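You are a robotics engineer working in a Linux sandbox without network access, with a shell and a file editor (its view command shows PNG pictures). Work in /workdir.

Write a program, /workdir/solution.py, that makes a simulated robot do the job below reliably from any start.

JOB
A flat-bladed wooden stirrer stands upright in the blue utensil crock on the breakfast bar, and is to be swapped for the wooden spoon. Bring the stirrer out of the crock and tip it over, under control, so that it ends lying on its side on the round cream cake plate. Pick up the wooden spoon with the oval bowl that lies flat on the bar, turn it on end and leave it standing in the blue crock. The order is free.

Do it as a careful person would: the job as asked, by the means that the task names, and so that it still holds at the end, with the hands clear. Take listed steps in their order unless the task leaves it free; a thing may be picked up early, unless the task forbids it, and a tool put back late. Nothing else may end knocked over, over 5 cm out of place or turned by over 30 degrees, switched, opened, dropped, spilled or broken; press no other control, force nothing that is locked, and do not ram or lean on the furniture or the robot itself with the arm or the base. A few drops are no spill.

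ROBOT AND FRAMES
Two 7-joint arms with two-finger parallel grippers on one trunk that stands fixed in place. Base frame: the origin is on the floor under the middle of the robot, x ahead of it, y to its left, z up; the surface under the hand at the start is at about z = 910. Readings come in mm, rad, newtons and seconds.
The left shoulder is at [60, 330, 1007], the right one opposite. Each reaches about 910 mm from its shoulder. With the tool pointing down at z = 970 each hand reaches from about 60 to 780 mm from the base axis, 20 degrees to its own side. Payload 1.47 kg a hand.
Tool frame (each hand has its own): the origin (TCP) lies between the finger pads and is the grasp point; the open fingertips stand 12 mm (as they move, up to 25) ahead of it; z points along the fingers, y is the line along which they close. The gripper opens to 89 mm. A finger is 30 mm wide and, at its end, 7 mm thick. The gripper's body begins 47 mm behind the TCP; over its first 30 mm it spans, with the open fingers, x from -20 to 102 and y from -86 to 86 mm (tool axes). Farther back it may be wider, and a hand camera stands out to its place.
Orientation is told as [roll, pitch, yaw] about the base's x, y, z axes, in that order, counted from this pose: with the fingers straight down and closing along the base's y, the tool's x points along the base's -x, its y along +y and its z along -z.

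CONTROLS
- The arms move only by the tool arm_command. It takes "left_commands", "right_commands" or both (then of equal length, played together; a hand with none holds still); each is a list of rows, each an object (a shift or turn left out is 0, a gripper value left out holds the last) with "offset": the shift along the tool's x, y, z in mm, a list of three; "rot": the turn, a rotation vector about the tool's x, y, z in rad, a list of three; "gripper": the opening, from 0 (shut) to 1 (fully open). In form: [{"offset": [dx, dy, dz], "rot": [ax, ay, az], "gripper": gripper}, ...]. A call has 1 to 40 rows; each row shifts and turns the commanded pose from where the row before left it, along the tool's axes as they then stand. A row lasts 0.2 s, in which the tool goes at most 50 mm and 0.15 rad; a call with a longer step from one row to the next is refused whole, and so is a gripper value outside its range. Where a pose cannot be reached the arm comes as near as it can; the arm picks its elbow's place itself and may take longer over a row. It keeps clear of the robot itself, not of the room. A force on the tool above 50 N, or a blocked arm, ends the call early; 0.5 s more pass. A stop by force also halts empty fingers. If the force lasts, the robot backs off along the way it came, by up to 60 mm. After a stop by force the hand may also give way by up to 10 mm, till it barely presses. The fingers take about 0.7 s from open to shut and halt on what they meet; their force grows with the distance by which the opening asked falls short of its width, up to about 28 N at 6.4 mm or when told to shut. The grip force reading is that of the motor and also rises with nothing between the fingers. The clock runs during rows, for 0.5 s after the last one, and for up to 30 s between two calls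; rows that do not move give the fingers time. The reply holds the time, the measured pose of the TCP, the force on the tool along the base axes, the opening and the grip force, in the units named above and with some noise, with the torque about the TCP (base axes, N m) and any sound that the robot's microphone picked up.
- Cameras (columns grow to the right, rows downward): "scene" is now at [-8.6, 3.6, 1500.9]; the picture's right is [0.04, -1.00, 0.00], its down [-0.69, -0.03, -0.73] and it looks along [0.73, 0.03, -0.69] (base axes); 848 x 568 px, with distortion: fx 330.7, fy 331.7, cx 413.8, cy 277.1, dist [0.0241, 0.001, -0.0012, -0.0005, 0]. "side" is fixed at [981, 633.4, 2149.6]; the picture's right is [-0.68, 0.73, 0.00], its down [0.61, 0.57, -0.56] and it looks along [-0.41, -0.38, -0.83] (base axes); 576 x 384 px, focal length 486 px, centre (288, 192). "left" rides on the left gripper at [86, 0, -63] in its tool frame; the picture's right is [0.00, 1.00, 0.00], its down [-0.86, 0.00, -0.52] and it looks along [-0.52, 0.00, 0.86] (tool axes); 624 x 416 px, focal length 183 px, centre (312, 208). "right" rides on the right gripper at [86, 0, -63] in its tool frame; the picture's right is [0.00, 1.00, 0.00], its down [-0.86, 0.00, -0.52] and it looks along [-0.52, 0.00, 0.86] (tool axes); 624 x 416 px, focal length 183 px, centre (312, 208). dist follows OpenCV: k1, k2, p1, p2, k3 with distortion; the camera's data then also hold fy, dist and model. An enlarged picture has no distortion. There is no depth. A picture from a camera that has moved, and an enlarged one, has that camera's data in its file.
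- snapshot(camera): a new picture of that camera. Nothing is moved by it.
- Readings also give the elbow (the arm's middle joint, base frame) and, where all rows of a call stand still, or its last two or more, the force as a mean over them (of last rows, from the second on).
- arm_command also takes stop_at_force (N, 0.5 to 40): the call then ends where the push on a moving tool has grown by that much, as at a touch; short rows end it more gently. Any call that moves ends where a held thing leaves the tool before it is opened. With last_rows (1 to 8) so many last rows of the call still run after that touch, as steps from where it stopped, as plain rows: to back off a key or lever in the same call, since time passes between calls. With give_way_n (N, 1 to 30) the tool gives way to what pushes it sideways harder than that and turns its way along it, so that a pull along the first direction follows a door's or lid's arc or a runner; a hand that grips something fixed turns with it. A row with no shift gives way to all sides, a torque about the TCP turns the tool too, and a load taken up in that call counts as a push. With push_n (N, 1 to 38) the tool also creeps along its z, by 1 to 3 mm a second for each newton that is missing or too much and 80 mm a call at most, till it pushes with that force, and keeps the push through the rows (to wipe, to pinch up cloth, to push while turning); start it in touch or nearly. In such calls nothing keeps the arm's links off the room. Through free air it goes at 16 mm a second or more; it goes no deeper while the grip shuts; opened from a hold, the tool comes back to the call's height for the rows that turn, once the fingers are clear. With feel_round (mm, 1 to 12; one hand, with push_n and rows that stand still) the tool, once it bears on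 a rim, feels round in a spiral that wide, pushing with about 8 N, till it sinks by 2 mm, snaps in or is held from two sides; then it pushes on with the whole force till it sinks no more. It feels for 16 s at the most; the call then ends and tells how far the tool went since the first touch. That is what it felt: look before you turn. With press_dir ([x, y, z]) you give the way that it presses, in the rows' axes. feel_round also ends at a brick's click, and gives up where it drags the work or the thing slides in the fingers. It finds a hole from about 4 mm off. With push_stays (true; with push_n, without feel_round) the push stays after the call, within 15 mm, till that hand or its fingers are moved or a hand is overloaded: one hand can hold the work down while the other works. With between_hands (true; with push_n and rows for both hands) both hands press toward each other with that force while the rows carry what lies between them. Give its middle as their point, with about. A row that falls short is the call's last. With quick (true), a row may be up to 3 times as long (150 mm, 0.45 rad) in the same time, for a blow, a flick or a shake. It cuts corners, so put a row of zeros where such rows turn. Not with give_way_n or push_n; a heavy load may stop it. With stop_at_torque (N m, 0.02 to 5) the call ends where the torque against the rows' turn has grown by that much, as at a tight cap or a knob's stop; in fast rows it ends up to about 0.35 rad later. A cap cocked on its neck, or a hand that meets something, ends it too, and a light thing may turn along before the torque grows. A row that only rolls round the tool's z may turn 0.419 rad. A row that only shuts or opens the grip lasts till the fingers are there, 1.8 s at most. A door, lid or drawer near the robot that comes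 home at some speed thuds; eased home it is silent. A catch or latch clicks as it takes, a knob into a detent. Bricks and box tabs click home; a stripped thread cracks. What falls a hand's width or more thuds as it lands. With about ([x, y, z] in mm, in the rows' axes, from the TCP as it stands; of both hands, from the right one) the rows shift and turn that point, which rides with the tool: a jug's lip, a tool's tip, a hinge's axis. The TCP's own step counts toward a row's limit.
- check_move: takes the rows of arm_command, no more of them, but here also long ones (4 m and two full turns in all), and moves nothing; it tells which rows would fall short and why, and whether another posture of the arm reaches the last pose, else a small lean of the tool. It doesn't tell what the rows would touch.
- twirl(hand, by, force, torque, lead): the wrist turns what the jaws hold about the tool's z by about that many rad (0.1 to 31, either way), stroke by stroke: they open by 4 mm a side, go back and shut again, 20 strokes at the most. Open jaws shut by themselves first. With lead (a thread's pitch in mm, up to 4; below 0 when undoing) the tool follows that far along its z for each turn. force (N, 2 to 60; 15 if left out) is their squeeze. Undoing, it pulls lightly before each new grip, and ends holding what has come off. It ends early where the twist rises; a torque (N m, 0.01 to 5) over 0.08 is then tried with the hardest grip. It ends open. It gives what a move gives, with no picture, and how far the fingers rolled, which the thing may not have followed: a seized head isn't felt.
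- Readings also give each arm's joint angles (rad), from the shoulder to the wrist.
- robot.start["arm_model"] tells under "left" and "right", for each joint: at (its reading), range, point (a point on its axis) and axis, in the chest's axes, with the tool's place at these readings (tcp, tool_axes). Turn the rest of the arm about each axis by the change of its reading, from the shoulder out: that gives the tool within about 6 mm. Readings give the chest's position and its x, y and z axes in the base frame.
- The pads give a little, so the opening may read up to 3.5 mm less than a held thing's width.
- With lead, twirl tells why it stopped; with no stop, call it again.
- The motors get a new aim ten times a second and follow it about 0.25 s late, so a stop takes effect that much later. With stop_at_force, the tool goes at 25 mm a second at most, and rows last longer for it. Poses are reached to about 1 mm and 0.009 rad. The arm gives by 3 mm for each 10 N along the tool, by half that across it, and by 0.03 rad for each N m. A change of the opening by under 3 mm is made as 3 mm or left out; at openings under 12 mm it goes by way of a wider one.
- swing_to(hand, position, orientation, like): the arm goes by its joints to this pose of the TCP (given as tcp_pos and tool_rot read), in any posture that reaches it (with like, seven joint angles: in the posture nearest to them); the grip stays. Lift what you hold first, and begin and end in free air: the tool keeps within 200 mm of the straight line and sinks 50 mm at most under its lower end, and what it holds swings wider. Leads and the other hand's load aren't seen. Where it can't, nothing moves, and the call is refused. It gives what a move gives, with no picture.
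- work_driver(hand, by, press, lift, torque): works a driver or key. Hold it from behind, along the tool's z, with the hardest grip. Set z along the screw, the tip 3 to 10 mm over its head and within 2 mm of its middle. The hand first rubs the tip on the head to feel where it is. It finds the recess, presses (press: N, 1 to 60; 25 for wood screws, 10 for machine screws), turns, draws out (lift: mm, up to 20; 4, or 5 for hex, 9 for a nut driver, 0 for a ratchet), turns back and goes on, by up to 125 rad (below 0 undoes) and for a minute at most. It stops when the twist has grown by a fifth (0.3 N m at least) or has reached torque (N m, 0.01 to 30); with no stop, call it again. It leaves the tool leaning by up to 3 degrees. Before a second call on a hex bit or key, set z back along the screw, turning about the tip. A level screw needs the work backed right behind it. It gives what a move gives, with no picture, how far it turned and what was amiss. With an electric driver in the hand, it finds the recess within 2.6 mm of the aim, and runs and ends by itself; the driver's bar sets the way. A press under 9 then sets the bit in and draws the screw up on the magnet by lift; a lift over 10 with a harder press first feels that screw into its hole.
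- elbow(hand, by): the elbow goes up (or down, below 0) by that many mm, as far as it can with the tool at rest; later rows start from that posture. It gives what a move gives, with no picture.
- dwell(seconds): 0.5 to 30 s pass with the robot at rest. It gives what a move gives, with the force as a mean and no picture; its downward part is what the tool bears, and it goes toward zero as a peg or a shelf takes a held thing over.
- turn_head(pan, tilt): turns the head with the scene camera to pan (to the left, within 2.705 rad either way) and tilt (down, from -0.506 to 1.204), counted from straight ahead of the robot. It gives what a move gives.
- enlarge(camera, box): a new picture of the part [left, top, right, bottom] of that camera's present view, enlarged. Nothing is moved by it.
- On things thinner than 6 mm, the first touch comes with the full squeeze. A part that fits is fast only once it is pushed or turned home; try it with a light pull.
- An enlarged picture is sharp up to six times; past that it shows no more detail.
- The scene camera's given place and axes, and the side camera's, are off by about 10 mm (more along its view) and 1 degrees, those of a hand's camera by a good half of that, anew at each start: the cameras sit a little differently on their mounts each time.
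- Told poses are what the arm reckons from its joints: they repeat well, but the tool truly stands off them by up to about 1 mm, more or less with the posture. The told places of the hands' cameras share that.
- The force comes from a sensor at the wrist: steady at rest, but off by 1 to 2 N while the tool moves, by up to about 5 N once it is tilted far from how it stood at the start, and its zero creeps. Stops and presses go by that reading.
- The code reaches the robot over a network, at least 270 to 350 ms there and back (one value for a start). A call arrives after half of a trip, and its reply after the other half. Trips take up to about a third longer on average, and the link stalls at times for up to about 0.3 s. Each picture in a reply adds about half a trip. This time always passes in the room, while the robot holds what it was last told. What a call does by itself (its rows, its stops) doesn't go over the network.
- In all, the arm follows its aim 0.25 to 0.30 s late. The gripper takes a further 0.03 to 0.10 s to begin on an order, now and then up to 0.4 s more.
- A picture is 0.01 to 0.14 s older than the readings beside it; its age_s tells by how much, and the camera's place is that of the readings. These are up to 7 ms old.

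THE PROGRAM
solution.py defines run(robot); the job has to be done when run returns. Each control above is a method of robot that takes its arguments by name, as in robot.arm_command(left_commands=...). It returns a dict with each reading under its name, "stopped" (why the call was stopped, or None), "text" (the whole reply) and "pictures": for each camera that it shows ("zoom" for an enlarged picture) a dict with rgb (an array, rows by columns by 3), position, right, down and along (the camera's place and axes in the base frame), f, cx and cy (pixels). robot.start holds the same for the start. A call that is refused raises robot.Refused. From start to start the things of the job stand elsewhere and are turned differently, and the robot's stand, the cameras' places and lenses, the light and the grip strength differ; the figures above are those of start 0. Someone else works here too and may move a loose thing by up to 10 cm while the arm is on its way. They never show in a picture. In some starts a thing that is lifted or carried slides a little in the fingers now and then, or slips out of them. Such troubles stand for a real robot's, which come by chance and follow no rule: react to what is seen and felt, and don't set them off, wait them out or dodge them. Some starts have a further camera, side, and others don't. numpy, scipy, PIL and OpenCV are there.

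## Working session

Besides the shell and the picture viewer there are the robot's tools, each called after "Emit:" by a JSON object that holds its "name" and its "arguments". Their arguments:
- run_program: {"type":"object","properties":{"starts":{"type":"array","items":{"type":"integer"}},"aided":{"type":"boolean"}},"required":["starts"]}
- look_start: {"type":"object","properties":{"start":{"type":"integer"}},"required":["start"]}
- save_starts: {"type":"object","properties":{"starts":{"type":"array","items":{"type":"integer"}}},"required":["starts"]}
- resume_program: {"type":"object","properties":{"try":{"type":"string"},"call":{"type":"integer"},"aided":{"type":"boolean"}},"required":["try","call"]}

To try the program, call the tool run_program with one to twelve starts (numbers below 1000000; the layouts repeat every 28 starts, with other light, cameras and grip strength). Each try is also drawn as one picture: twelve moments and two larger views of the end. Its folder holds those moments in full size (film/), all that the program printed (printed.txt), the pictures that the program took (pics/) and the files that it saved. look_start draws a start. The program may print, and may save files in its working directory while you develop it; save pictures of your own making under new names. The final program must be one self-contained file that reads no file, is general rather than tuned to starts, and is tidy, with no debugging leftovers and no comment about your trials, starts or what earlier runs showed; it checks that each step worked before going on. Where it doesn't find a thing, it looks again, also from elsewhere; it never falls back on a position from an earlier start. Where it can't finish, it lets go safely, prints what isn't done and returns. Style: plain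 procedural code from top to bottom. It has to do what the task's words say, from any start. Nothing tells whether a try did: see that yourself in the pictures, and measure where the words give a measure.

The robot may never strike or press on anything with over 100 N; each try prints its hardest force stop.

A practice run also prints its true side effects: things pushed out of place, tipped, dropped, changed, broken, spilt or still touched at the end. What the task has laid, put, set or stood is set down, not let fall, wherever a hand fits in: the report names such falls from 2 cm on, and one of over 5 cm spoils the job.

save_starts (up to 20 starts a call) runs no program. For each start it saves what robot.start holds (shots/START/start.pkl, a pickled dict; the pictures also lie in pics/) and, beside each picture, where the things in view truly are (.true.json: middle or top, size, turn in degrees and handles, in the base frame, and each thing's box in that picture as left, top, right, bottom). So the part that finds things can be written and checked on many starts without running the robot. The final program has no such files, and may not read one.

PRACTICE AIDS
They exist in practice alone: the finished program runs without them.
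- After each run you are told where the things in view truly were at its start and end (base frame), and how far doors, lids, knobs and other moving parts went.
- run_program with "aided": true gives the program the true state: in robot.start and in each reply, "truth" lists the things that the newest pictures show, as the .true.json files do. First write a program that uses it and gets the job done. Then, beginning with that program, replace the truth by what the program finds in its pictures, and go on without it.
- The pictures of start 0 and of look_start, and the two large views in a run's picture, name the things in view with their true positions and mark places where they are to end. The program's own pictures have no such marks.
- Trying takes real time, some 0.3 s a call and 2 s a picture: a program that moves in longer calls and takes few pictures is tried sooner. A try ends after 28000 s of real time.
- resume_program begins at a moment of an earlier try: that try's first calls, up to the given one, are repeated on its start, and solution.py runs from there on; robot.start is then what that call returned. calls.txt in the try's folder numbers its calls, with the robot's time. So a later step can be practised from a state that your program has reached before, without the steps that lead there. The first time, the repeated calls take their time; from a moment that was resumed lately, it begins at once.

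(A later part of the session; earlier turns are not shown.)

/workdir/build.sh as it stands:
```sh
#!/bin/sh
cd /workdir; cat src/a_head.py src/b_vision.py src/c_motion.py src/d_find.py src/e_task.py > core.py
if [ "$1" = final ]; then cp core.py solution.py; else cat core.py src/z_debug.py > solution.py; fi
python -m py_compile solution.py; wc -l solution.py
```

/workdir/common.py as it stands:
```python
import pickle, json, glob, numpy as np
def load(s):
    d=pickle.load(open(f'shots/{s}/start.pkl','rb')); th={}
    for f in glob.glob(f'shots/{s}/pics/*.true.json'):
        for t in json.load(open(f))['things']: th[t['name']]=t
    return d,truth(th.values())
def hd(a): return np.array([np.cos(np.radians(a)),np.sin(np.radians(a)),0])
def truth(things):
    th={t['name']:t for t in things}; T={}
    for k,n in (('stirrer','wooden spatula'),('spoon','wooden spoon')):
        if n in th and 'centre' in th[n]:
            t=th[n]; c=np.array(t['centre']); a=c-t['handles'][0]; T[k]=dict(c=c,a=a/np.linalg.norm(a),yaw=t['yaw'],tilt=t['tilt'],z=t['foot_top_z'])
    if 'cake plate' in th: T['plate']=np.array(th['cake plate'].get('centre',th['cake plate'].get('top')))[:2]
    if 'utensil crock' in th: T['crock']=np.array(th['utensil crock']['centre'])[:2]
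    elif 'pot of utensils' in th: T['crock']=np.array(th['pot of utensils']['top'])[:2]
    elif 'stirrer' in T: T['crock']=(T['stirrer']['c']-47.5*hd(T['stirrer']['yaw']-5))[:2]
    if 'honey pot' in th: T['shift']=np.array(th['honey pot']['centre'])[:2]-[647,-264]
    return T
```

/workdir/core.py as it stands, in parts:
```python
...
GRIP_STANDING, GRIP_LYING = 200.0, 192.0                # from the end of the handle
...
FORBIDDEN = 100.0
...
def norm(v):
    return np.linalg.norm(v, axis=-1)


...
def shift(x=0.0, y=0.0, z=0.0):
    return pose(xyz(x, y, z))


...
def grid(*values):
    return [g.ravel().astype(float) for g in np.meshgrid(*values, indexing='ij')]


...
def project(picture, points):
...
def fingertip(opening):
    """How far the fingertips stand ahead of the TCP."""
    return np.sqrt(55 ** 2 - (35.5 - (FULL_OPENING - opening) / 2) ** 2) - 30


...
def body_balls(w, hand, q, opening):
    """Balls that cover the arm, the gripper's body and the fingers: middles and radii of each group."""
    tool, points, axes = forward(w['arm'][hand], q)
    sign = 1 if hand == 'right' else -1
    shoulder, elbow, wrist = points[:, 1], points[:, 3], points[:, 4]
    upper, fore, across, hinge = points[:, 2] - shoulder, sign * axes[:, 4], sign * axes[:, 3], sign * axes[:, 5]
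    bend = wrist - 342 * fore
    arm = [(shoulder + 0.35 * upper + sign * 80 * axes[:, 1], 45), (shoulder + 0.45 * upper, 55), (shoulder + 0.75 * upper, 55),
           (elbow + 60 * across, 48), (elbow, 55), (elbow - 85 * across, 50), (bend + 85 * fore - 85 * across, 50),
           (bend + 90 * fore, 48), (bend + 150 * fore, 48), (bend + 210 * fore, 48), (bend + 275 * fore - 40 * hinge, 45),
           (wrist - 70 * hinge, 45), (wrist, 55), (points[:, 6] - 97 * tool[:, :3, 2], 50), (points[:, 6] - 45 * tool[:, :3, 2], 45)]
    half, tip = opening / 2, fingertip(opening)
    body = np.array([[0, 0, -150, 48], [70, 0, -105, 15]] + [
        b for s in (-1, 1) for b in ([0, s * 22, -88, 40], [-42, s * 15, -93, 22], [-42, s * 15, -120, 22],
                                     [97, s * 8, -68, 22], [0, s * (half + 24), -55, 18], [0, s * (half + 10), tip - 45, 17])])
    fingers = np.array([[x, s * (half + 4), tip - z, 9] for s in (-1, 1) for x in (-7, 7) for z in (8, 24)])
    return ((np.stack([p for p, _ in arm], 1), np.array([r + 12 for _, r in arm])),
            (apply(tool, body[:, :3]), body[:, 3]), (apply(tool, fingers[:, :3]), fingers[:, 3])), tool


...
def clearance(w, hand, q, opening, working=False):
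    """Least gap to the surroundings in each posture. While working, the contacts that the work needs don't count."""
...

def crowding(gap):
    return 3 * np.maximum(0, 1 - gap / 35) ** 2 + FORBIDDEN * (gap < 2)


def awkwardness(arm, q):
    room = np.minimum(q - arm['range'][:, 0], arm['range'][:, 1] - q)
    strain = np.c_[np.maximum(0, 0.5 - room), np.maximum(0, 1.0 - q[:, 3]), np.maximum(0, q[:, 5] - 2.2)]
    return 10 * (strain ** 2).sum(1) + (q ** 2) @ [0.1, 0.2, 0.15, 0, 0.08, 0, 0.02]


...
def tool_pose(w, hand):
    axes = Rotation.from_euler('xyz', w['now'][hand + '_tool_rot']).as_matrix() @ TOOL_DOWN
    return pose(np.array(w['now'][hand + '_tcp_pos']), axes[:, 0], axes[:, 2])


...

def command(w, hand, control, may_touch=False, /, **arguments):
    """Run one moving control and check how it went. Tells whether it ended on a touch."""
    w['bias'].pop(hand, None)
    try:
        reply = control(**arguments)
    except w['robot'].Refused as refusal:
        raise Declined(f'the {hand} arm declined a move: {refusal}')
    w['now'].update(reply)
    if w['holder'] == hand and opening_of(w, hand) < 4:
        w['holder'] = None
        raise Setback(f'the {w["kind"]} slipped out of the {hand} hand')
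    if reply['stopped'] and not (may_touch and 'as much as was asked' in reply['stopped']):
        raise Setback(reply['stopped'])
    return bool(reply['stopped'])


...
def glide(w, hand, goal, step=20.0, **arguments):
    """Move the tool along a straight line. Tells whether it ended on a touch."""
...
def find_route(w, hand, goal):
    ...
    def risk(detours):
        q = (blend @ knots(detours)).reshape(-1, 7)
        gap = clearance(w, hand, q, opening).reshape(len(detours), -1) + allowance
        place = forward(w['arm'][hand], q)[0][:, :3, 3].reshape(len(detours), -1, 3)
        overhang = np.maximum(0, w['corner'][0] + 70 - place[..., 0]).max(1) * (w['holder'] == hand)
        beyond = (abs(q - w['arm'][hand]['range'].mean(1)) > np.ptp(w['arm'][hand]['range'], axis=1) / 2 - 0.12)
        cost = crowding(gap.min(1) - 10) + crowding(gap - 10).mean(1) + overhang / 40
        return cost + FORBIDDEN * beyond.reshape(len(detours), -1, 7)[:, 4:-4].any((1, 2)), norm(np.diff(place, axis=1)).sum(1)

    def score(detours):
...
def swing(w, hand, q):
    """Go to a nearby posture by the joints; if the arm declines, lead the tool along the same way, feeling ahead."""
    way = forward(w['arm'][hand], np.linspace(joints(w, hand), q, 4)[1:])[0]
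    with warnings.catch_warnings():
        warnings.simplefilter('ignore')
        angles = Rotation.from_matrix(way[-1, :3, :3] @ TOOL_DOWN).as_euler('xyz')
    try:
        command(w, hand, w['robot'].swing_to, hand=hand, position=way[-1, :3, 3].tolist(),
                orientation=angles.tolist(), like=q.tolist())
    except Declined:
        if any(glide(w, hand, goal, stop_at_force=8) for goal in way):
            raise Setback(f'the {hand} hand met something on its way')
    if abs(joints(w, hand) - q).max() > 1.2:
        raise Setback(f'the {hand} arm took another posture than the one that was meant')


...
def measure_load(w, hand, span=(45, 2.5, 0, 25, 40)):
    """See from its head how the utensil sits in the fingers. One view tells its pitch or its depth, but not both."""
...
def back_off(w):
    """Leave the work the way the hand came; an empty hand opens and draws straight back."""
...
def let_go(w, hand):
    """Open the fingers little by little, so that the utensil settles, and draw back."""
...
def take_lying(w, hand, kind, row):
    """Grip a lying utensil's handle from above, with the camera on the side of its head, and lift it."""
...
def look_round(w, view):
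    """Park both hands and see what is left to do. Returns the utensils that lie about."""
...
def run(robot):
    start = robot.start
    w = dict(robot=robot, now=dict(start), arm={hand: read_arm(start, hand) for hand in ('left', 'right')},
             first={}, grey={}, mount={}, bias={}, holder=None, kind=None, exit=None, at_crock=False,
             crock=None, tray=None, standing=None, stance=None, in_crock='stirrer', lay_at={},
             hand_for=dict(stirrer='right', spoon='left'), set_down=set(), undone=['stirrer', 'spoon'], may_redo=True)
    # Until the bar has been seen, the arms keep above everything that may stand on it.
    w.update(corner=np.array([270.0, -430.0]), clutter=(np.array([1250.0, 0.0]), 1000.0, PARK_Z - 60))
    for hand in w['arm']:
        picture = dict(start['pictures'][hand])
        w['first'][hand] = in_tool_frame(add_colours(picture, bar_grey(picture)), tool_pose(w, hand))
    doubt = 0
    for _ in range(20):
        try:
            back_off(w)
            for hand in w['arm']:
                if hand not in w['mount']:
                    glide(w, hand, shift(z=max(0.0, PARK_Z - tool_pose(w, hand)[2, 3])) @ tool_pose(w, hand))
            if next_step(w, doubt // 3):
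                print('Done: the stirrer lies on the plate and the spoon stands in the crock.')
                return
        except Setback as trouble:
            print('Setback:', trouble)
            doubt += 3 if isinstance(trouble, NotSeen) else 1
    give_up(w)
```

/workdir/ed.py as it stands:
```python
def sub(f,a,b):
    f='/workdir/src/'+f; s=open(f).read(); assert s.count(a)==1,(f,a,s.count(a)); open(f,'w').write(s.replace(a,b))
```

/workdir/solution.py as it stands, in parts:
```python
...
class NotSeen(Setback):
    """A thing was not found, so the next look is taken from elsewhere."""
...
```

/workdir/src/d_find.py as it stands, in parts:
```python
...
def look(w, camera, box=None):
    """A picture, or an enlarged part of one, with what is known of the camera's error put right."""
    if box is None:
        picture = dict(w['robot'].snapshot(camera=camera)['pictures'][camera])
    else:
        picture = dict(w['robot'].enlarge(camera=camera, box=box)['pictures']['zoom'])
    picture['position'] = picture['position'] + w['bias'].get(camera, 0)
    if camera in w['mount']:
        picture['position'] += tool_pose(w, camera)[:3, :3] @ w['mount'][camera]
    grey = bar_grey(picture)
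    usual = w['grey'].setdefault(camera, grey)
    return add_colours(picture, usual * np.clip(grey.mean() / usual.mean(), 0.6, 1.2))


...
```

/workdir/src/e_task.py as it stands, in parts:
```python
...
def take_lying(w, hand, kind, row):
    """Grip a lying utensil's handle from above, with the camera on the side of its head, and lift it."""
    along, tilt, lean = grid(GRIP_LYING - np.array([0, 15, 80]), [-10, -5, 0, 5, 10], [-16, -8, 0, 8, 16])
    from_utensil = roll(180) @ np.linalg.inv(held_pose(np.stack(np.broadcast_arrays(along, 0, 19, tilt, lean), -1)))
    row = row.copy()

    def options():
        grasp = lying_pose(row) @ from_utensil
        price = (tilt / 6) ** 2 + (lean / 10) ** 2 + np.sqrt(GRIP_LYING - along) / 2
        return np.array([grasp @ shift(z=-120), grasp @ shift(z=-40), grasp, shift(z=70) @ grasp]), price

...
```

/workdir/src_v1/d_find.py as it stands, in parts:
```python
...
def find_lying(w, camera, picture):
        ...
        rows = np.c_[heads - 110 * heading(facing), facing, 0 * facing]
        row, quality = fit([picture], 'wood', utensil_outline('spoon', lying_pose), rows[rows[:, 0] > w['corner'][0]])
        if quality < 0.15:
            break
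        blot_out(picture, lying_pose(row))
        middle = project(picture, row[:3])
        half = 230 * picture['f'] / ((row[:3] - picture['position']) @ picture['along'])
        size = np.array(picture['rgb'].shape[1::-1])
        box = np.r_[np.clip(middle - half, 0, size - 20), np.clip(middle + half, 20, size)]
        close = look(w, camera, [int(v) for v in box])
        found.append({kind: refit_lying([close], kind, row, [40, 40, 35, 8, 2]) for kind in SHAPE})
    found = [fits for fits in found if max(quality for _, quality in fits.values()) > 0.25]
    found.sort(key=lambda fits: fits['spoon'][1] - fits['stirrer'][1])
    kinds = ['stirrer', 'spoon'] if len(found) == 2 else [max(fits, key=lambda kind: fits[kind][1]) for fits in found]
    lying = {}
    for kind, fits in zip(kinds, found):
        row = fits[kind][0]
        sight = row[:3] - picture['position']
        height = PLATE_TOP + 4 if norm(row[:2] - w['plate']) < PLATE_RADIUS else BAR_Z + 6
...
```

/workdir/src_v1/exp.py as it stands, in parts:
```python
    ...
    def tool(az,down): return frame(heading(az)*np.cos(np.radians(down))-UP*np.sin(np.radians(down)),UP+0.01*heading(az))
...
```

```bash
cd /workdir && cat > p3.py <<'EOF'
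from ed import sub
sub('e_task.py', "grid(GRIP_LYING - np.array([0, 15, 80]), [-10, -5, 0, 5, 10], [-16, -8, 0, 8, 16])", "grid(GRIP_LYING - np.array([0, 15, 45, 80]), [-10, -5, 0, 5, 10], np.arange(-16, 17, 4))")
sub('e_task.py', "price = (tilt / 6) ** 2 + (lean / 10) ** 2 + np.sqrt(GRIP_LYING - along) / 2", "price = (tilt / 6) ** 2 + (lean / 8) ** 2 + (GRIP_LYING - along) / 12")
EOF
python p3.py && ./build.sh && python - <<'EOF'
from common import load
import numpy as np
for s in range(28):
    d,T=load(s); print(s, np.round(T['spoon']['c'][:2]), round(T['spoon']['yaw']), np.round(T['crock']), end=' | ')
    if s%2: print()
EOF
OMP_NUM_THREADS=1 python fake.py 0 25 26 0 | cut -c1-200
```

```text
1073 solution.py
0 [520. 379.] -162 [548. 142.] | 1 [729. 423.] -52 [553.  85.] | 
2 [507. 328.] -149 [551. 127.] | 3 [456. 351.] 23 [504. -50.] | 
4 [606. 485.] -96 [555.  42.] | 5 [476. 451.] -118 [555.  75.] | 
6 [643. 317.] -45 [543. -35.] | 7 [592. 311.] -53 [427.  80.] | 
8 [653. 493.] 103 [398.  31.] | 9 [474. 192.] -157 [372. -34.] | 
10 [557. 394.] -12 [698.  84.] | 11 [771. 390.] 124 [482.  69.] | 
12 [643. 381.] 147 [554.  76.] | 13 [594. 463.] -49 [400.  71.] | 
14 [518. 358.] -11 [741. -31.] | 15 [501. 372.] -78 [525. 103.] | 
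16 [485. 304.] 162 [727. 169.] | 17 [716. 172.] 166 [679. -17.] | 
18 [427. 287.] -158 [482. -46.] | 19 [389. 141.] -17 [663. 118.] | 
20 [701. 222.] 154 [448.  12.] | 21 [558. 322.] 60 [745.  65.] | 
22 [525. 279.] 31 [695.  65.] | 23 [513. 289.] 144 [453. -17.] | 
24 [663. 223.] -176 [680.  61.] | 25 [785. 432.] -100 [560. 132.] | 
26 [392. 412.] -107 [568. 170.] | 27 [640. 449.] -67 [768.  83.] | 
start 25 [560. 132.] [ 785.  432.  916. -100.    0.] [25. 49. 28.  0. 90.]  Done: the stirrer lies on the plate and the spoon stands in the crock.
  right empty n=4 price=0.4 gap0=43 gap=22 awk=0.3 q=[ 0.04  0.42  0.2   1.49  1.36  1.34 -1.75] z=[-0.07  0.98 -0.19] x=[0.12 0.2  0.97]
  right stirrer n=3 price=0.0 gap0=43 gap=13 awk=0.0 q=[ 0.   -0.19  0.31  2.04 -0.33  1.09 -0.76] z=[ 0.3  -0.27 -0.92] x=[ 0.39  0.91 -0.14]
  left empty n=3 price=2.2 gap0=112 gap=22 awk=0.4 q=[-0.12  0.68  0.    0.89  0.06  1.37 -1.86] z=[ 0.2  -0.04 -0.98] x=[-0.17 -0.98  0.  ]
  left spoon n=3 price=0.0 gap0=36 gap=22 awk=0.3 q=[-0.3   0.28  0.22  1.4   1.46  1.85 -1.68] z=[-0.2  -0.97  0.1 ] x=[0.02 0.1  0.99]
  calls 60 25.2
start 26 [568. 170.] [ 392.  412.  916. -107.    0.] [80. 49. 28.  0. 90.]  Done: the stirrer lies on the plate and the spoon stands in the crock.
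  right empty n=6 price=0.0 gap0=42 gap=24 awk=0.6 q=[ 0.98  0.59  0.52  1.48 -1.84  1.64  1.86] z=[ 1.   -0.1  -0.01] x=[0.02 0.13 0.99]
  right stirrer n=3 price=0.0 gap0=41 gap=20 awk=0.1 q=[-0.27 -0.39  0.2   2.15  0.07  1.3   1.82] z=[ 0.08 -0.02 -1.  ] x=[-0.34 -0.94 -0.01]
  left empty n=1 price=0.0 gap0=110 gap=30 awk=0.1 q=[ 0.05 -0.54 -0.14  2.28 -0.07  1.4  -1.92] z=[-0.  0. -1.] x=[-0.29 -0.96  0.  ]
  left spoon n=3 price=0.0 gap0=36 gap=22 awk=0.3 q=[-0.1  -0.06 -0.07  1.8   1.56  1.52 -1.74] z=[ 0.22 -0.97  0.1 ] x=[-0.02  0.1   0.99]
  calls 60 22.2
start 0 [548. 142.] [ 520.  379.  916. -162.    0.] [-132.   49.   28.    0.   90.]  Done: the stirrer lies on the plate and the spoon stands in the crock.
  right empty n=3 price=1.0 gap0=33 gap=32 awk=0.4 q=[-0.1   0.11  0.19  2.03  1.53  1.51 -2.23] z=[-0.07  1.   -0.04] x=[-0.1   0.04  0.99]
  right stirrer n=3 price=0.0 gap0=67 gap=17 awk=0.1 q=[ 0.11 -0.33  0.28  2.13 -0.31  1.26 -0.38] z=[ 0.21 -0.33 -0.92] x=[ 0.68  0.73 -0.1 ]
  left empty n=3 price=0.0 gap0=114 gap=30 awk=0.6 q=[ 1.14 -0.44 -1.01  1.99 -0.37  1.41 -2.59] z=[-0.  0. -1.] x=[-0.95 -0.31  0.  ]
  left spoon n=3 price=0.0 gap0=36 gap=22 awk=0.3 q=[ 0.17 -0.09 -0.28  1.83  1.54  1.51 -1.75] z=[ 0.15 -0.98  0.1 ] x=[-0.02  0.1   0.99]
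  calls 59 15.5
```

```bash
cd /workdir && sed -n '186,200p' runs/017_start0/calls.txt; grep -n "turn_head" runs/015_start2/calls.txt; cat > src/exp6.py <<'EOF'

_grid = grid
def next_step(w, view):
    global grid
    lying = look_round(w, 0)
    row = lying['spoon']
    for along, lean in [(192, 8), (192, 12), (192, 16), (192, -16), (147, 8), (112, 8), (112, 0)]:
        grid = lambda *a: _grid([along], [0], [lean])
        try:
            take_lying(w, 'left', 'spoon', row)
            w['robot'].dwell(seconds=1)
            measure_load(w, 'left')
            print('RESULT', along, lean, 'held', w['grip'])
            glide(w, 'left', shift(z=-60) @ tool_pose(w, 'left'))
            glide(w, 'left', shift(z=-20) @ tool_pose(w, 'left'), step=1.2, stop_at_force=2.5)
            let_go(w, 'left')
        except Setback as e:
            print('RESULT', along, lean, e)
            back_off(w)
    return True
EOF
cat core.py src/z_debug.py src/exp6.py > solution.py
```

```text
186 308.6 s arm_command
187 309.9 s turn_head
188 310.2 s snapshot
189 310.8 s snapshot
190 311.3 s snapshot
191 312.3 s enlarge
192 313.7 s enlarge
193 314.8 s enlarge
194 316.7 s arm_command
195 320.4 s swing_to
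196 322.4 s swing_to
197 322.7 s snapshot
198 327.4 s arm_command
199 327.8 s snapshot
200 330.4 s arm_command
13:13 20.2 s turn_head
57:57 99.7 s turn_head
100:100 175.6 s turn_head
```

```bash
cd /workdir && grep -n "turn_head" runs/017_start0/calls.txt
```

```text
12:12 20.1 s turn_head
53:53 92.0 s turn_head
80:80 135.9 s turn_head
107:107 184.5 s turn_head
122:122 203.6 s turn_head
161:161 268.6 s turn_head
187:187 309.9 s turn_head
213:213 350.3 s turn_head
240:240 396.0 s turn_head
266:266 438.8 s turn_head
305:305 510.8 s turn_head
351:351 601.2 s turn_head
```

Emit:
{"name": "resume_program", "arguments": {"try": "runs/015_start2", "call": 57, "aided": true}}

```text
start 2: the program ran to its end; ended at 401 s after 174 calls; force stops 0; side effects: none; picture: runs/018_start2/film.png
truly, at the start (base frame, mm): wooden spatula middle [518.0, 161.0, 1068.0], turned 141.0 degrees; cake plate middle [465.0, -345.0, 919.0], turned 180.0 degrees; wooden spoon middle [507.0, 328.0, 918.0], turned -149.0 degrees; utensil crock middle [551.0, 127.0, 990.0], turned -85.0 degrees
truly, at the end (base frame, mm): wooden spatula middle [467.0, -343.0, 933.0], turned 70.0 degrees; cake plate middle [465.0, -345.0, 919.0], turned 180.0 degrees; wooden spoon middle [509.0, 325.0, 918.0], turned -150.0 degrees; pot of utensils top [551.0, 127.0, 920.0], turned -85.0 degrees; utensil crock middle [551.0, 127.0, 990.0], turned -85.0 degrees; honey pot middle [647.0, -264.0, 975.0], turned 180.0 degrees
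```

```bash
cd /workdir && grep -E 'RESULT|TRUE.*spoon|True' runs/018_start2/printed.txt | cut -c1-150
```

```text
      TRUE 1 wooden spoon [507.0, 328.0, 918.0] -149.0 0 [910.0, 926.0]
   glide left [470.7 301.3 937.8] goal [469.9 303.1 925.9] True [0.0, 0.1, 0.5] 27.5 t 133.0
   glide left [470.8 301.3 936.8] goal [469.9 303.1 925.9] True [-0.1, 0.2, 0.1] 15.5 t 135.9
      TRUE 25 wooden spoon [508.0, 327.0, 991.0] -150.0 1 [982.0, 999.0]
RESULT 192 8 held [192.88  -0.45  17.1    0.51  10.92]
      TRUE 28 wooden spoon [508.0, 327.0, 931.0] -149.0 1 [922.0, 940.0]
      TRUE 29 wooden spoon [508.0, 326.0, 918.0] -149.0 2 [909.0, 926.0]
   glide left [470.6 301.1 936.8] goal [470.8 302.2 929.8] True [-0.3, 0.2, 0.0] 11.2 t 148.2
   glide left [472.  298.4 938.5] goal [470.2 301.1 925.5] True [0.3, 0.2, 0.3] 27.5 t 172.1
   glide left [472.  298.1 937.4] goal [470.2 301.1 925.5] True [0.3, -0.2, 0.3] 15.5 t 175.3
      TRUE 45 wooden spoon [508.0, 325.0, 918.0] -149.0 3 [909.0, 927.0]
      TRUE 47 wooden spoon [508.0, 326.0, 990.0] -149.0 3 [979.0, 1000.0]
RESULT 192 12 held [192.49  -0.41  18.12   0.86  15.02]
      TRUE 50 wooden spoon [508.0, 327.0, 929.0] -149.0 3 [918.0, 939.0]
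      TRUE 51 wooden spoon [509.0, 327.0, 918.0] -149.0 4 [909.0, 927.0]
   glide left [472.1 299.7 937.5] goal [472.1 300.  928.7] True [-0.1, 0.0, 0.5] 11.2 t 187.4
   glide left [473.3 298.  939.4] goal [470.9 301.8 924.4] True [0.4, 0.0, 0.4] 27.5 t 216.5
   glide left [473.3 298.6 937.7] goal [470.9 301.8 924.4] True [-0.5, 0.3, 0.4] 15.5 t 219.3
      TRUE 71 wooden spoon [507.0, 326.0, 988.0] -149.0 1 [980.0, 997.0]
RESULT 192 16 held [192.08  -0.18  19.54   1.37  20.49]
      TRUE 74 wooden spoon [508.0, 327.0, 928.0] -149.0 1 [919.0, 936.0]
      TRUE 75 wooden spoon [508.0, 327.0, 918.0] -149.0 1 [910.0, 926.0]
   glide left [472.8 298.7 937.9] goal [472.6 298.6 927.7] True [0.3, -0.2, 0.0] 11.2 t 231.2
   glide left [467.7 308.8 939.7] goal [468.9 305.6 928.7] True [0.2, -0.5, 0.5] 28.0 t 259.6
   glide left [468.  308.1 938.6] goal [468.9 305.6 928.7] True [0.0, 0.2, 0.6] 16.0 t 262.6
      TRUE 93 wooden spoon [508.0, 325.0, 918.0] -149.0 3 [909.0, 927.0]
      TRUE 95 wooden spoon [508.0, 326.0, 991.0] -149.0 3 [982.0, 1001.0]
RESULT 192 -16 held [191.33  -0.52  20.16  -1.25  -4.59]
      TRUE 98 wooden spoon [507.0, 327.0, 931.0] -149.0 3 [922.0, 940.0]
      TRUE 99 wooden spoon [507.0, 326.0, 918.0] -149.0 2 [909.0, 927.0]
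   glide left [466.8 309.1 938.4] goal [467.2 309.6 931.3] True [0.1, -0.3, 0.0] 11.2 t 275.2
   glide left [511.  322.7 937.6] goal [509.6 324.7 925.6] True [0.1, -0.2, 0.4] 27.5 t 300.5
   glide left [510.9 322.8 937. ] goal [509.6 324.7 925.6] True [0.2, -0.2, 1.0] 15.5 t 303.5
      TRUE 118 wooden spoon [508.0, 325.0, 991.0] -150.0 1 [982.0, 999.0]
RESULT 147 8 held [146.47  -1.47  18.57  -0.35  -0.19]
      TRUE 121 wooden spoon [508.0, 326.0, 930.0] -149.0 1 [921.0, 939.0]
      TRUE 122 wooden spoon [508.0, 325.0, 918.0] -149.0 1 [909.0, 926.0]
   glide left [511.3 322.9 937.1] goal [510.8 324.1 928.7] True [0.7, -0.2, 0.4] 12.0 t 315.9
   glide left [542.4 340.4 937.5] goal [541.3 341.7 924.1] True [0.2, 0.0, 0.4] 28.0 t 339.7
   glide left [542.4 339.8 937. ] goal [541.3 341.7 924.1] True [0.1, 0.2, 0.3] 16.0 t 342.6
      TRUE 140 wooden spoon [509.0, 324.0, 989.0] -150.0 3 [979.0, 998.0]
RESULT 112 8 held [112.07   0.    19.85   0.7    7.79]
      TRUE 143 wooden spoon [508.0, 325.0, 928.0] -150.0 3 [919.0, 938.0]
      TRUE 144 wooden spoon [509.0, 324.0, 918.0] -150.0 4 [909.0, 927.0]
   glide left [542.8 340.5 936.9] goal [542.2 340.8 927.1] True [-0.3, -0.3, 0.2] 12.5 t 354.7
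   glide left [541.7 342.3 935.6] goal [541.3 342.4 920.7] True [0.3, -0.2, 0.3] 28.5 t 378.1
   glide left [541.4 342.2 935.8] goal [541.3 342.4 920.7] True [-0.1, 0.0, 0.6] 16.5 t 380.8
      TRUE 162 wooden spoon [508.0, 324.0, 987.0] -150.0 2 [978.0, 996.0]
RESULT 112 0 held [111.69   0.    18.46   2.6    0.29]
      TRUE 165 wooden spoon [508.0, 324.0, 927.0] -150.0 2 [918.0, 935.0]
      TRUE 166 wooden spoon [509.0, 324.0, 918.0] -150.0 2 [909.0, 927.0]
   glide left [540.9 343.1 935.5] goal [540.8 342.5 924.5] True [0.4, -0.2, 0.0] 12.0 t 392.5
```

Emit:
{"name": "resume_program", "arguments": {"try": "runs/017_start0", "call": 305, "aided": true}}

```text
start 0: the program ran to its end; ended at 801 s after 172 calls; force stops 0; side effects: none; picture: runs/019_start0/film.png
truly, at the start (base frame, mm): wooden spatula middle [513.0, 110.0, 1068.0], turned -132.0 degrees; cake plate middle [427.0, -283.0, 919.0], turned -3.0 degrees; wooden spoon middle [520.0, 379.0, 918.0], turned -162.0 degrees; utensil crock middle [548.0, 142.0, 990.0], turned 2.0 degrees; honey pot middle [647.0, -264.0, 975.0], turned 180.0 degrees; oil cruet middle [716.0, -178.0, 985.0], turned 180.0 degrees; pepper grinder middle [725.0, -241.0, 979.0], turned 180.0 degrees
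truly, at the end (base frame, mm): wooden spatula middle [431.0, -276.0, 932.0], turned 49.0 degrees; cake plate middle [427.0, -283.0, 919.0], turned -2.0 degrees; wooden spoon middle [483.0, 464.0, 915.0], turned -104.0 degrees; utensil crock middle [548.0, 142.0, 990.0], turned 2.0 degrees; honey pot middle [647.0, -264.0, 975.0], turned 180.0 degrees
```

```bash
cd /workdir && grep -E 'RESULT|TRUE.*spoon|True|gripped' runs/019_start0/printed.txt | cut -c1-150; ./build.sh
```

```text
      TRUE 1 wooden spoon [496.0, 456.0, 915.0] -110.0 172 [903.0, 927.0]
   glide left [484.9 414.2 937.6] goal [482.3 415.2 922.9] True [-0.9, 0.6, 0.8] 27.6 t 552.0
   glide left [484.4 414.1 937.1] goal [482.3 415.2 922.9] True [-0.9, 0.6, 1.0] 15.6 t 555.1
   gripped [191.96  -2.39  22.72   1.78  -8.08]
      TRUE 29 wooden spoon [496.0, 456.0, 985.0] -109.0 172 [974.0, 996.0]
RESULT 192 8 held [192.18  -2.08  22.72   1.48  -6.02]
      TRUE 32 wooden spoon [496.0, 456.0, 925.0] -109.0 172 [914.0, 936.0]
      TRUE 33 wooden spoon [496.0, 456.0, 916.0] -109.0 172 [904.0, 927.0]
   glide left [484.1 414.1 937.4] goal [483.7 413.8 926.9] True [-0.4, 0.7, 0.5] 11.2 t 566.5
   glide left [487.8 413.  938.7] goal [483.7 414.3 922.6] True [-0.7, 0.7, 0.5] 27.6 t 590.0
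   glide left [487.6 412.9 937.5] goal [483.7 414.3 922.6] True [-0.7, 0.8, 1.0] 15.6 t 593.2
      TRUE 49 wooden spoon [498.0, 455.0, 915.0] -109.0 173 [903.0, 927.0]
   gripped [191.33  -1.81  25.09   2.49  -0.15]
      TRUE 51 wooden spoon [496.0, 455.0, 984.0] -109.0 172 [970.0, 997.0]
RESULT 192 12 held [191.13  -1.47  25.09   1.67   4.29]
      TRUE 54 wooden spoon [491.0, 459.0, 915.0] -107.0 173 [903.0, 926.0]
RESULT 192 12 the spoon slipped out of the left hand
   glide left [485.9 415.3 939.7] goal [481.  416.8 922.6] True [-0.8, 0.5, 1.0] 27.9 t 623.6
   glide left [485.6 415.3 938.3] goal [481.  416.8 922.6] True [-0.5, 0.7, 0.4] 16.0 t 626.7
      TRUE 68 wooden spoon [493.0, 458.0, 915.0] -107.0 174 [904.0, 926.0]
   gripped [192.1   -0.56  22.36   2.03  23.16]
      TRUE 70 wooden spoon [492.0, 458.0, 983.0] -107.0 174 [971.0, 994.0]
RESULT 192 16 held [189.74  -2.84  22.36  -2.82  -3.62]
      TRUE 73 wooden spoon [492.0, 459.0, 922.0] -107.0 174 [911.0, 934.0]
      TRUE 74 wooden spoon [492.0, 458.0, 915.0] -107.0 174 [904.0, 926.0]
   glide left [485.1 415.1 938.1] goal [485.1 415.3 926. ] True [-0.3, 0.6, 0.6] 11.2 t 638.1
   glide left [472.7 419.3 939.6] goal [477.2 417.6 922.3] True [-0.7, 0.7, 0.4] 27.9 t 662.9
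   glide left [472.6 418.9 938. ] goal [477.2 417.6 922.3] True [-0.9, 0.6, 0.8] 16.0 t 665.8
   gripped [192.07   2.49  23.67   2.14  13.1 ]
      TRUE 93 wooden spoon [492.0, 458.0, 983.0] -107.0 174 [972.0, 994.0]
RESULT 192 -16 held [192.55  -0.47  23.67   2.59 -21.72]
      TRUE 96 wooden spoon [492.0, 459.0, 922.0] -107.0 174 [911.0, 933.0]
      TRUE 97 wooden spoon [492.0, 459.0, 915.0] -107.0 174 [904.0, 926.0]
   glide left [473.3 418.7 938.2] goal [473.2 419.  925.6] True [-0.4, 0.5, 0.4] 11.2 t 677.1
   glide left [496.9 460.  938. ] goal [494.7 461.6 921.8] True [-0.7, 0.9, 1.3] 27.6 t 702.5
   glide left [496.5 459.8 937. ] goal [494.7 461.6 921.8] True [-0.7, 0.9, 0.9] 15.6 t 705.4
   gripped [149.19  -1.77  28.77   2.37  -0.17]
      TRUE 116 wooden spoon [493.0, 459.0, 983.0] -106.0 172 [972.0, 995.0]
RESULT 147 8 held [147.69  -0.56  28.77   4.49  10.14]
      TRUE 119 wooden spoon [484.0, 463.0, 915.0] -104.0 173 [903.0, 926.0]
RESULT 147 8 the spoon slipped out of the left hand
   glide left [494.7 496.7 938.6] goal [492.4 499.2 917.7] True [-0.9, 0.9, 0.8] 27.2 t 737.7
   glide left [494.7 496.5 938.1] goal [492.4 499.2 917.7] True [-0.5, 0.7, 0.7] 16.4 t 740.7
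   gripped [112.82   0.    21.1    5.51   8.17]
      TRUE 136 wooden spoon [482.0, 464.0, 978.0] -104.0 175 [968.0, 989.0]
RESULT 112 8 held [112.82   0.    21.1    5.51   8.17]
      TRUE 139 wooden spoon [482.0, 464.0, 918.0] -104.0 175 [907.0, 929.0]
      TRUE 140 wooden spoon [482.0, 464.0, 915.0] -104.0 174 [904.0, 926.0]
   glide left [493.7 498.1 938.1] goal [493.8 497.9 921.3] True [-0.7, 0.5, 0.3] 12.0 t 751.2
   glide left [492.2 499.5 935.6] goal [491.9 500.4 920.8] True [-1.0, 1.0, 0.6] 27.6 t 778.3
   glide left [492.3 499.5 935.8] goal [491.9 500.4 920.8] True [-1.0, 0.8, 0.9] 15.6 t 781.1
   gripped [112.19   0.    18.46   3.52   0.16]
      TRUE 160 wooden spoon [482.0, 465.0, 983.0] -104.0 173 [972.0, 994.0]
RESULT 112 0 held [112.19   0.    18.46   3.52   0.16]
      TRUE 163 wooden spoon [483.0, 465.0, 923.0] -104.0 174 [912.0, 934.0]
      TRUE 164 wooden spoon [483.0, 464.0, 915.0] -104.0 174 [904.0, 926.0]
   glide left [491.9 499.5 935.9] goal [491.  500.2 924.4] True [-0.4, 0.7, 0.4] 11.6 t 792.8
1073 solution.py
```

```bash
cd /workdir && awk 'length>120{print FILENAME": "FNR": "length": "$0}' src/[a-e]_*.py; python -m pyflakes core.py 2>&1 | head
```

```text
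src/c_motion.py: 19: 122:         m[:, :3, :3] = m[:, :3, :3] @ (np.eye(3) + np.sin(angle[:, i]) * skew + (1 - np.cos(angle[:, i])) * (skew @ skew))
src/c_motion.py: 31: 122:         step = (effect @ np.linalg.solve(np.swapaxes(effect, 1, 2) @ effect + 1e-3 * np.eye(6), error[..., None]))[..., 0]
src/c_motion.py: 43: 128:     balls = np.array([[s, 0, 0, 9] for s in range(5, 230, 22)] + [[s, y, 0, 13] for s in (250, 270, 288) for y in (-17, 0, 17)])
src/c_motion.py: 54: 128:     arm = [(shoulder + 0.35 * upper + sign * 80 * axes[:, 1], 45), (shoulder + 0.45 * upper, 55), (shoulder + 0.75 * upper, 55),
src/c_motion.py: 56: 122:            (bend + 90 * fore, 48), (bend + 150 * fore, 48), (bend + 210 * fore, 48), (bend + 275 * fore - 40 * hinge, 45),
src/c_motion.py: 57: 133:            (wrist - 70 * hinge, 45), (wrist, 55), (points[:, 6] - 97 * tool[:, :3, 2], 50), (points[:, 6] - 45 * tool[:, :3, 2], 45)]
src/c_motion.py: 61: 127:                                      [97, s * 8, -68, 22], [0, s * (half + 24), -55, 18], [0, s * (half + 10), tip - 45, 17])])
src/c_motion.py: 152: 124:     return command(w, hand, w['robot'].arm_command, 'stop_at_force' in arguments, **{hand + '_commands': rows}, **arguments)
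src/c_motion.py: 190: 127:         return cost + FORBIDDEN * beyond.reshape(len(detours), -1, 7)[:, 4:-4].any((1, 2)), norm(np.diff(place, axis=1)).sum(1)
src/c_motion.py: 234: 121:         cost = price[option] + 0.2 * norm(q - here) + crowding(clearance(w, hand, q, opening) - 8) + FORBIDDEN * ~reached
src/d_find.py: 21: 126:     return look(w, camera, np.r_[np.clip(middle - half, 0, size - 20), np.clip(middle + half, 20, size)].astype(int).tolist())
src/d_find.py: 83: 121:         cv2.circle(picture['wood'], np.clip(project(picture, middle), -999, 9999).astype(int).tolist(), int(size), 0, -1)
python3.13: No module named pyflakes
```

```bash
cd /workdir && cat > p4.py <<'EOF'
from ed import sub
c='c_motion.py'
sub(c, """        m[:, :3, :3] = m[:, :3, :3] @ (np.eye(3) + np.sin(angle[:, i]) * skew + (1 - np.cos(angle[:, i])) * (skew @ skew))
""", """        turn = np.eye(3) + np.sin(angle[:, i]) * skew + (1 - np.cos(angle[:, i])) * (skew @ skew)
        m[:, :3, :3] = m[:, :3, :3] @ turn
""")
sub(c, """        step = (effect @ np.linalg.solve(np.swapaxes(effect, 1, 2) @ effect + 1e-3 * np.eye(6), error[..., None]))[..., 0]
""", """        damped = np.swapaxes(effect, 1, 2) @ effect + 1e-3 * np.eye(6)
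        step = (effect @ np.linalg.solve(damped, error[..., None]))[..., 0]
""")
sub(c, """    balls = np.array([[s, 0, 0, 9] for s in range(5, 230, 22)] + [[s, y, 0, 13] for s in (250, 270, 288) for y in (-17, 0, 17)])
""", """    \"\"\"Balls that cover a utensil with this pose: their middles and radii.\"\"\"
    handle = [[s, 0, 0, 9] for s in range(5, 230, 22)]
    balls = np.array(handle + [[s, y, 0, 13] for s in (250, 270, 288) for y in (-17, 0, 17)])
""")
s=open('src/'+c).read()
a=s.index("    arm = [(shoulder + 0.35"); b=s.index("    fingers = np.array(")
s=s[:a]+"""    arm = [(shoulder + 0.35 * upper + sign * 80 * axes[:, 1], 45), (shoulder + 0.45 * upper, 55),
           (shoulder + 0.75 * upper, 55), (elbow + 60 * across, 48), (elbow, 55), (elbow - 85 * across, 50),
           (bend + 85 * fore - 85 * across, 50), (bend + 90 * fore, 48), (bend + 150 * fore, 48),
           (bend + 210 * fore, 48), (bend + 275 * fore - 40 * hinge, 45), (wrist - 70 * hinge, 45), (wrist, 55),
           (points[:, 6] - 97 * tool[:, :3, 2], 50), (points[:, 6] - 45 * tool[:, :3, 2], 45)]
    half, tip = opening / 2, fingertip(opening)
    one_side = np.array([[0, 22, -88, 40], [-42, 15, -93, 22], [-42, 15, -120, 22], [97, 8, -68, 22],
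                         [0, half + 24, -55, 18], [0, half + 10, tip - 45, 17]])
    body = np.r_[[[0, 0, -150, 48], [70, 0, -105, 15]], one_side, one_side * [1, -1, 1, 1]]
"""+s[b:]
open('src/'+c,'w').write(s)
sub(c, """    return command(w, hand, w['robot'].arm_command, 'stop_at_force' in arguments, **{hand + '_commands': rows}, **arguments)
""", """    arguments[hand + '_commands'] = rows
    return command(w, hand, w['robot'].arm_command, 'stop_at_force' in arguments, arguments)
""")
sub(c, "def command(w, hand, control, may_touch=False, /, **arguments):", "def command(w, hand, control, may_touch, arguments):")
sub(c, """        command(w, hand, w['robot'].swing_to, hand=hand, position=way[-1, :3, 3].tolist(),
                orientation=angles.tolist(), like=q.tolist())
""", """        command(w, hand, w['robot'].swing_to, False,
                dict(hand=hand, position=way[-1, :3, 3].tolist(), orientation=angles.tolist(), like=q.tolist()))
""")
sub(c, """        beyond = (abs(q - w['arm'][hand]['range'].mean(1)) > np.ptp(w['arm'][hand]['range'], axis=1) / 2 - 0.12)
        cost = crowding(gap.min(1) - 10) + crowding(gap - 10).mean(1) + overhang / 40
        return cost + FORBIDDEN * beyond.reshape(len(detours), -1, 7)[:, 4:-4].any((1, 2)), norm(np.diff(place, axis=1)).sum(1)
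""", """        at_limit = (joint_room(w['arm'][hand], q) < 0.12).reshape(len(detours), -1, 7)[:, 4:-4].any((1, 2))
        cost = crowding(gap.min(1) - 10) + crowding(gap - 10).mean(1) + overhang / 40 + FORBIDDEN * at_limit
        return cost, norm(np.diff(place, axis=1)).sum(1)
""")
sub(c, """def awkwardness(arm, q):
    room = np.minimum(q - arm['range'][:, 0], arm['range'][:, 1] - q)
    strain = np.c_[np.maximum(0, 0.5 - room), np.maximum(0, 1.0 - q[:, 3]), np.maximum(0, q[:, 5] - 2.2)]
""", """def joint_room(arm, q):
    return np.minimum(q - arm['range'][:, 0], arm['range'][:, 1] - q)


def awkwardness(arm, q):
    \"\"\"The cost of postures near a joint's limit, with a straight elbow or with a folded wrist.\"\"\"
    strain = np.maximum(0, np.c_[0.5 - joint_room(arm, q), 1.0 - q[:, 3], q[:, 5] - 2.2])
""")
sub(c, """def crowding(gap):
""", """def crowding(gap):
    \"\"\"The cost of passing things this closely.\"\"\"
""")
sub(c, """        cost = price[option] + 0.2 * norm(q - here) + crowding(clearance(w, hand, q, opening) - 8) + FORBIDDEN * ~reached
""", """        cost = price[option] + 0.2 * norm(q - here) + crowding(clearance(w, hand, q, opening) - 8)
        cost += FORBIDDEN * ~reached
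""")
d='d_find.py'
sub(d, """    return look(w, camera, np.r_[np.clip(middle - half, 0, size - 20), np.clip(middle + half, 20, size)].astype(int).tolist())
""", """    box = np.r_[np.clip(middle - half, 0, size - 20), np.clip(middle + half, 20, size)]
    return look(w, camera, box.astype(int).tolist())
""")
sub(d, """        cv2.circle(picture['wood'], np.clip(project(picture, middle), -999, 9999).astype(int).tolist(), int(size), 0, -1)
""", """        pixel = np.clip(project(picture, middle), -999, 9999).astype(int)
        cv2.circle(picture['wood'], pixel.tolist(), int(size), 0, -1)
""")
sub('e_task.py', "for _ in range(20):", "for _ in range(30):")
EOF
python p4.py && ./build.sh && awk 'length>120' core.py; OMP_NUM_THREADS=1 python fake.py 20 3 14 | cut -c1-160 & OMP_NUM_THREADS=1 python fake.py 30 4 21 | cut -c1-160; wait
```

```text
1087 solution.py
start 4 [604. 111.] [572. 438. 916.  40.   0.] [-224.62   49.      0.      0.    150.56] [ 670.69  -35.03  916.   -116.25    0.  ] Done: the stirrer lies on the
  right empty n=5 price=2.2 gap0=39 gap=4 awk=0.2 q=[ 0.55  0.44 -0.06  1.26 -0.15  1.33  2.55] z=[ 0.19 -0.09 -0.98] x=[-0.44 -0.9   0.  ]
  right stirrer n=4 price=0.0 gap0=43 gap=8 awk=0.1 q=[-0.21 -0.32  0.21  2.15  0.02  1.09  1.91] z=[ 0.21 -0.04 -0.98] x=[-0.34 -0.94 -0.03]
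  left empty n=3 price=0.0 gap0=121 gap=30 awk=0.0 q=[-0.08  0.3  -0.21  1.41  0.06  1.44  0.41] z=[ 0. -0. -1.] x=[0.77 0.64 0.  ]
  left spoon n=3 price=0.0 gap0=36 gap=22 awk=0.3 q=[-0.19  0.27  0.16  1.41  1.5   1.64 -1.68] z=[-0.03 -0.99  0.1 ] x=[0.   0.1  0.99]
  calls 67 22.3
start 21 [705.   0.] [514. 368. 916. -17.   0.] [-62.76  49.   -43.     0.    83.78] [ 463.13   24.22  916.   -152.46    0.  ] Done: the stirrer lies on the pla
  right empty n=3 price=0.0 gap0=121 gap=30 awk=0.6 q=[-0.57  0.38  1.54  1.71 -0.38  1.43 -2.59] z=[-0.  0. -1.] x=[-0.89 -0.46  0.  ]
  right stirrer n=3 price=0.0 gap0=103 gap=12 awk=0.1 q=[-0.2  -0.32  0.32  2.09  0.07  1.36 -1.48] z=[-0.   -0.03 -1.  ] x=[ 0.    1.   -0.03]
  left empty n=2 price=0.0 gap0=121 gap=30 awk=0.0 q=[ 0.04  0.06 -0.1   1.72  0.01  1.36 -0.35] z=[-0. -0. -1.] x=[ 0.96 -0.29  0.  ]
  left spoon n=3 price=0.0 gap0=36 gap=22 awk=0.1 q=[ 0.39  0.26  0.12  1.66  0.11 -0.34 -0.14] z=[ 0.89 -0.45  0.1 ] x=[-0.09  0.05  0.99]
  calls 66 22.1
start 3 [526. -87.] [393. 346. 916. -52.   0.] [-177.57   49.      0.      0.      5.29]  Done: the stirrer lies on the plate and the spoon stands in the crock.
  right empty n=3 price=1.6 gap0=71 gap=29 awk=0.5 q=[-0.45 -0.37 -0.03  2.71  1.56  1.74 -2.63] z=[0.35 0.93 0.12] x=[-0.31 -0.01  0.95]
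  right stirrer n=3 price=0.0 gap0=72 gap=19 awk=0.0 q=[-0.17 -0.13  0.04  1.85  0.2   1.75 -1.18] z=[-0.3   0.23 -0.93] x=[0.5  0.86 0.06]
  left empty n=1 price=0.0 gap0=113 gap=30 awk=0.0 q=[-0.02 -0.41  0.05  2.19  0.02  1.36 -0.88] z=[-0. -0. -1.] x=[ 0.61 -0.79  0.  ]
  left spoon n=3 price=0.0 gap0=36 gap=22 awk=0.3 q=[ 0.11  0.25  0.29  1.45  1.5   1.38 -1.69] z=[-0.2  -0.97  0.1 ] x=[0.02 0.1  0.99]
  calls 60 26.1
start 14 [800.  -1.] [559. 427. 916.  48.   0.] [153.72  49.   -43.     0.   162.72]  Done: the stirrer lies on the plate and the spoon stands in the crock.
  right empty n=3 price=1.9 gap0=18 gap=10 awk=0.5 q=[-0.2   0.28  0.32  1.74  1.52  0.99 -2.51] z=[ 0.38  0.9  -0.2 ] x=[-0.42  0.36  0.84]
  right stirrer n=4 price=0.0 gap0=65 gap=23 awk=0.0 q=[ 0.03 -0.22  0.26  2.02 -0.33  1.21 -0.44] z=[ 0.23 -0.31 -0.92] x=[ 0.68  0.73 -0.07]
  left empty n=2 price=0.0 gap0=121 gap=30 awk=0.0 q=[-0.08  0.23 -0.18  1.51  0.04  1.41  0.57] z=[ 0. -0. -1.] x=[0.67 0.74 0.  ]
  left spoon n=3 price=0.0 gap0=36 gap=22 awk=0.1 q=[ 0.42  0.6   0.    1.16  0.01 -0.17 -0.01] z=[ 0.91 -0.41  0.1 ] x=[-0.09  0.04  0.99]
  calls 63 23.6
```

```bash
cd /workdir && cat > p5.py <<'EOF'
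from ed import sub
sub('d_find.py', """    if box is None:
        picture = dict(w['robot'].snapshot(camera=camera)['pictures'][camera])
    else:
        picture = dict(w['robot'].enlarge(camera=camera, box=box)['pictures']['zoom'])
""", """    try:
        if box is None:
            picture = dict(w['robot'].snapshot(camera=camera)['pictures'][camera])
        else:
            picture = dict(w['robot'].enlarge(camera=camera, box=box)['pictures']['zoom'])
    except w['robot'].Refused as refusal:
        raise NotSeen(f'the {camera} camera gave no picture: {refusal}')
""")
EOF
python p5.py && ./build.sh final && grep -nE "pickle|truth|open\(|TRUE|debug" solution.py; python -c "print([(s, s%28) for s in (1033,2072,3137,4102,5230,6316,7417,8549,9682,10754,11807,12957)])"
```

```text
1041 solution.py
[(1033, 25), (2072, 0), (3137, 1), (4102, 14), (5230, 22), (6316, 16), (7417, 25), (8549, 9), (9682, 22), (10754, 2), (11807, 19), (12957, 21)]
```

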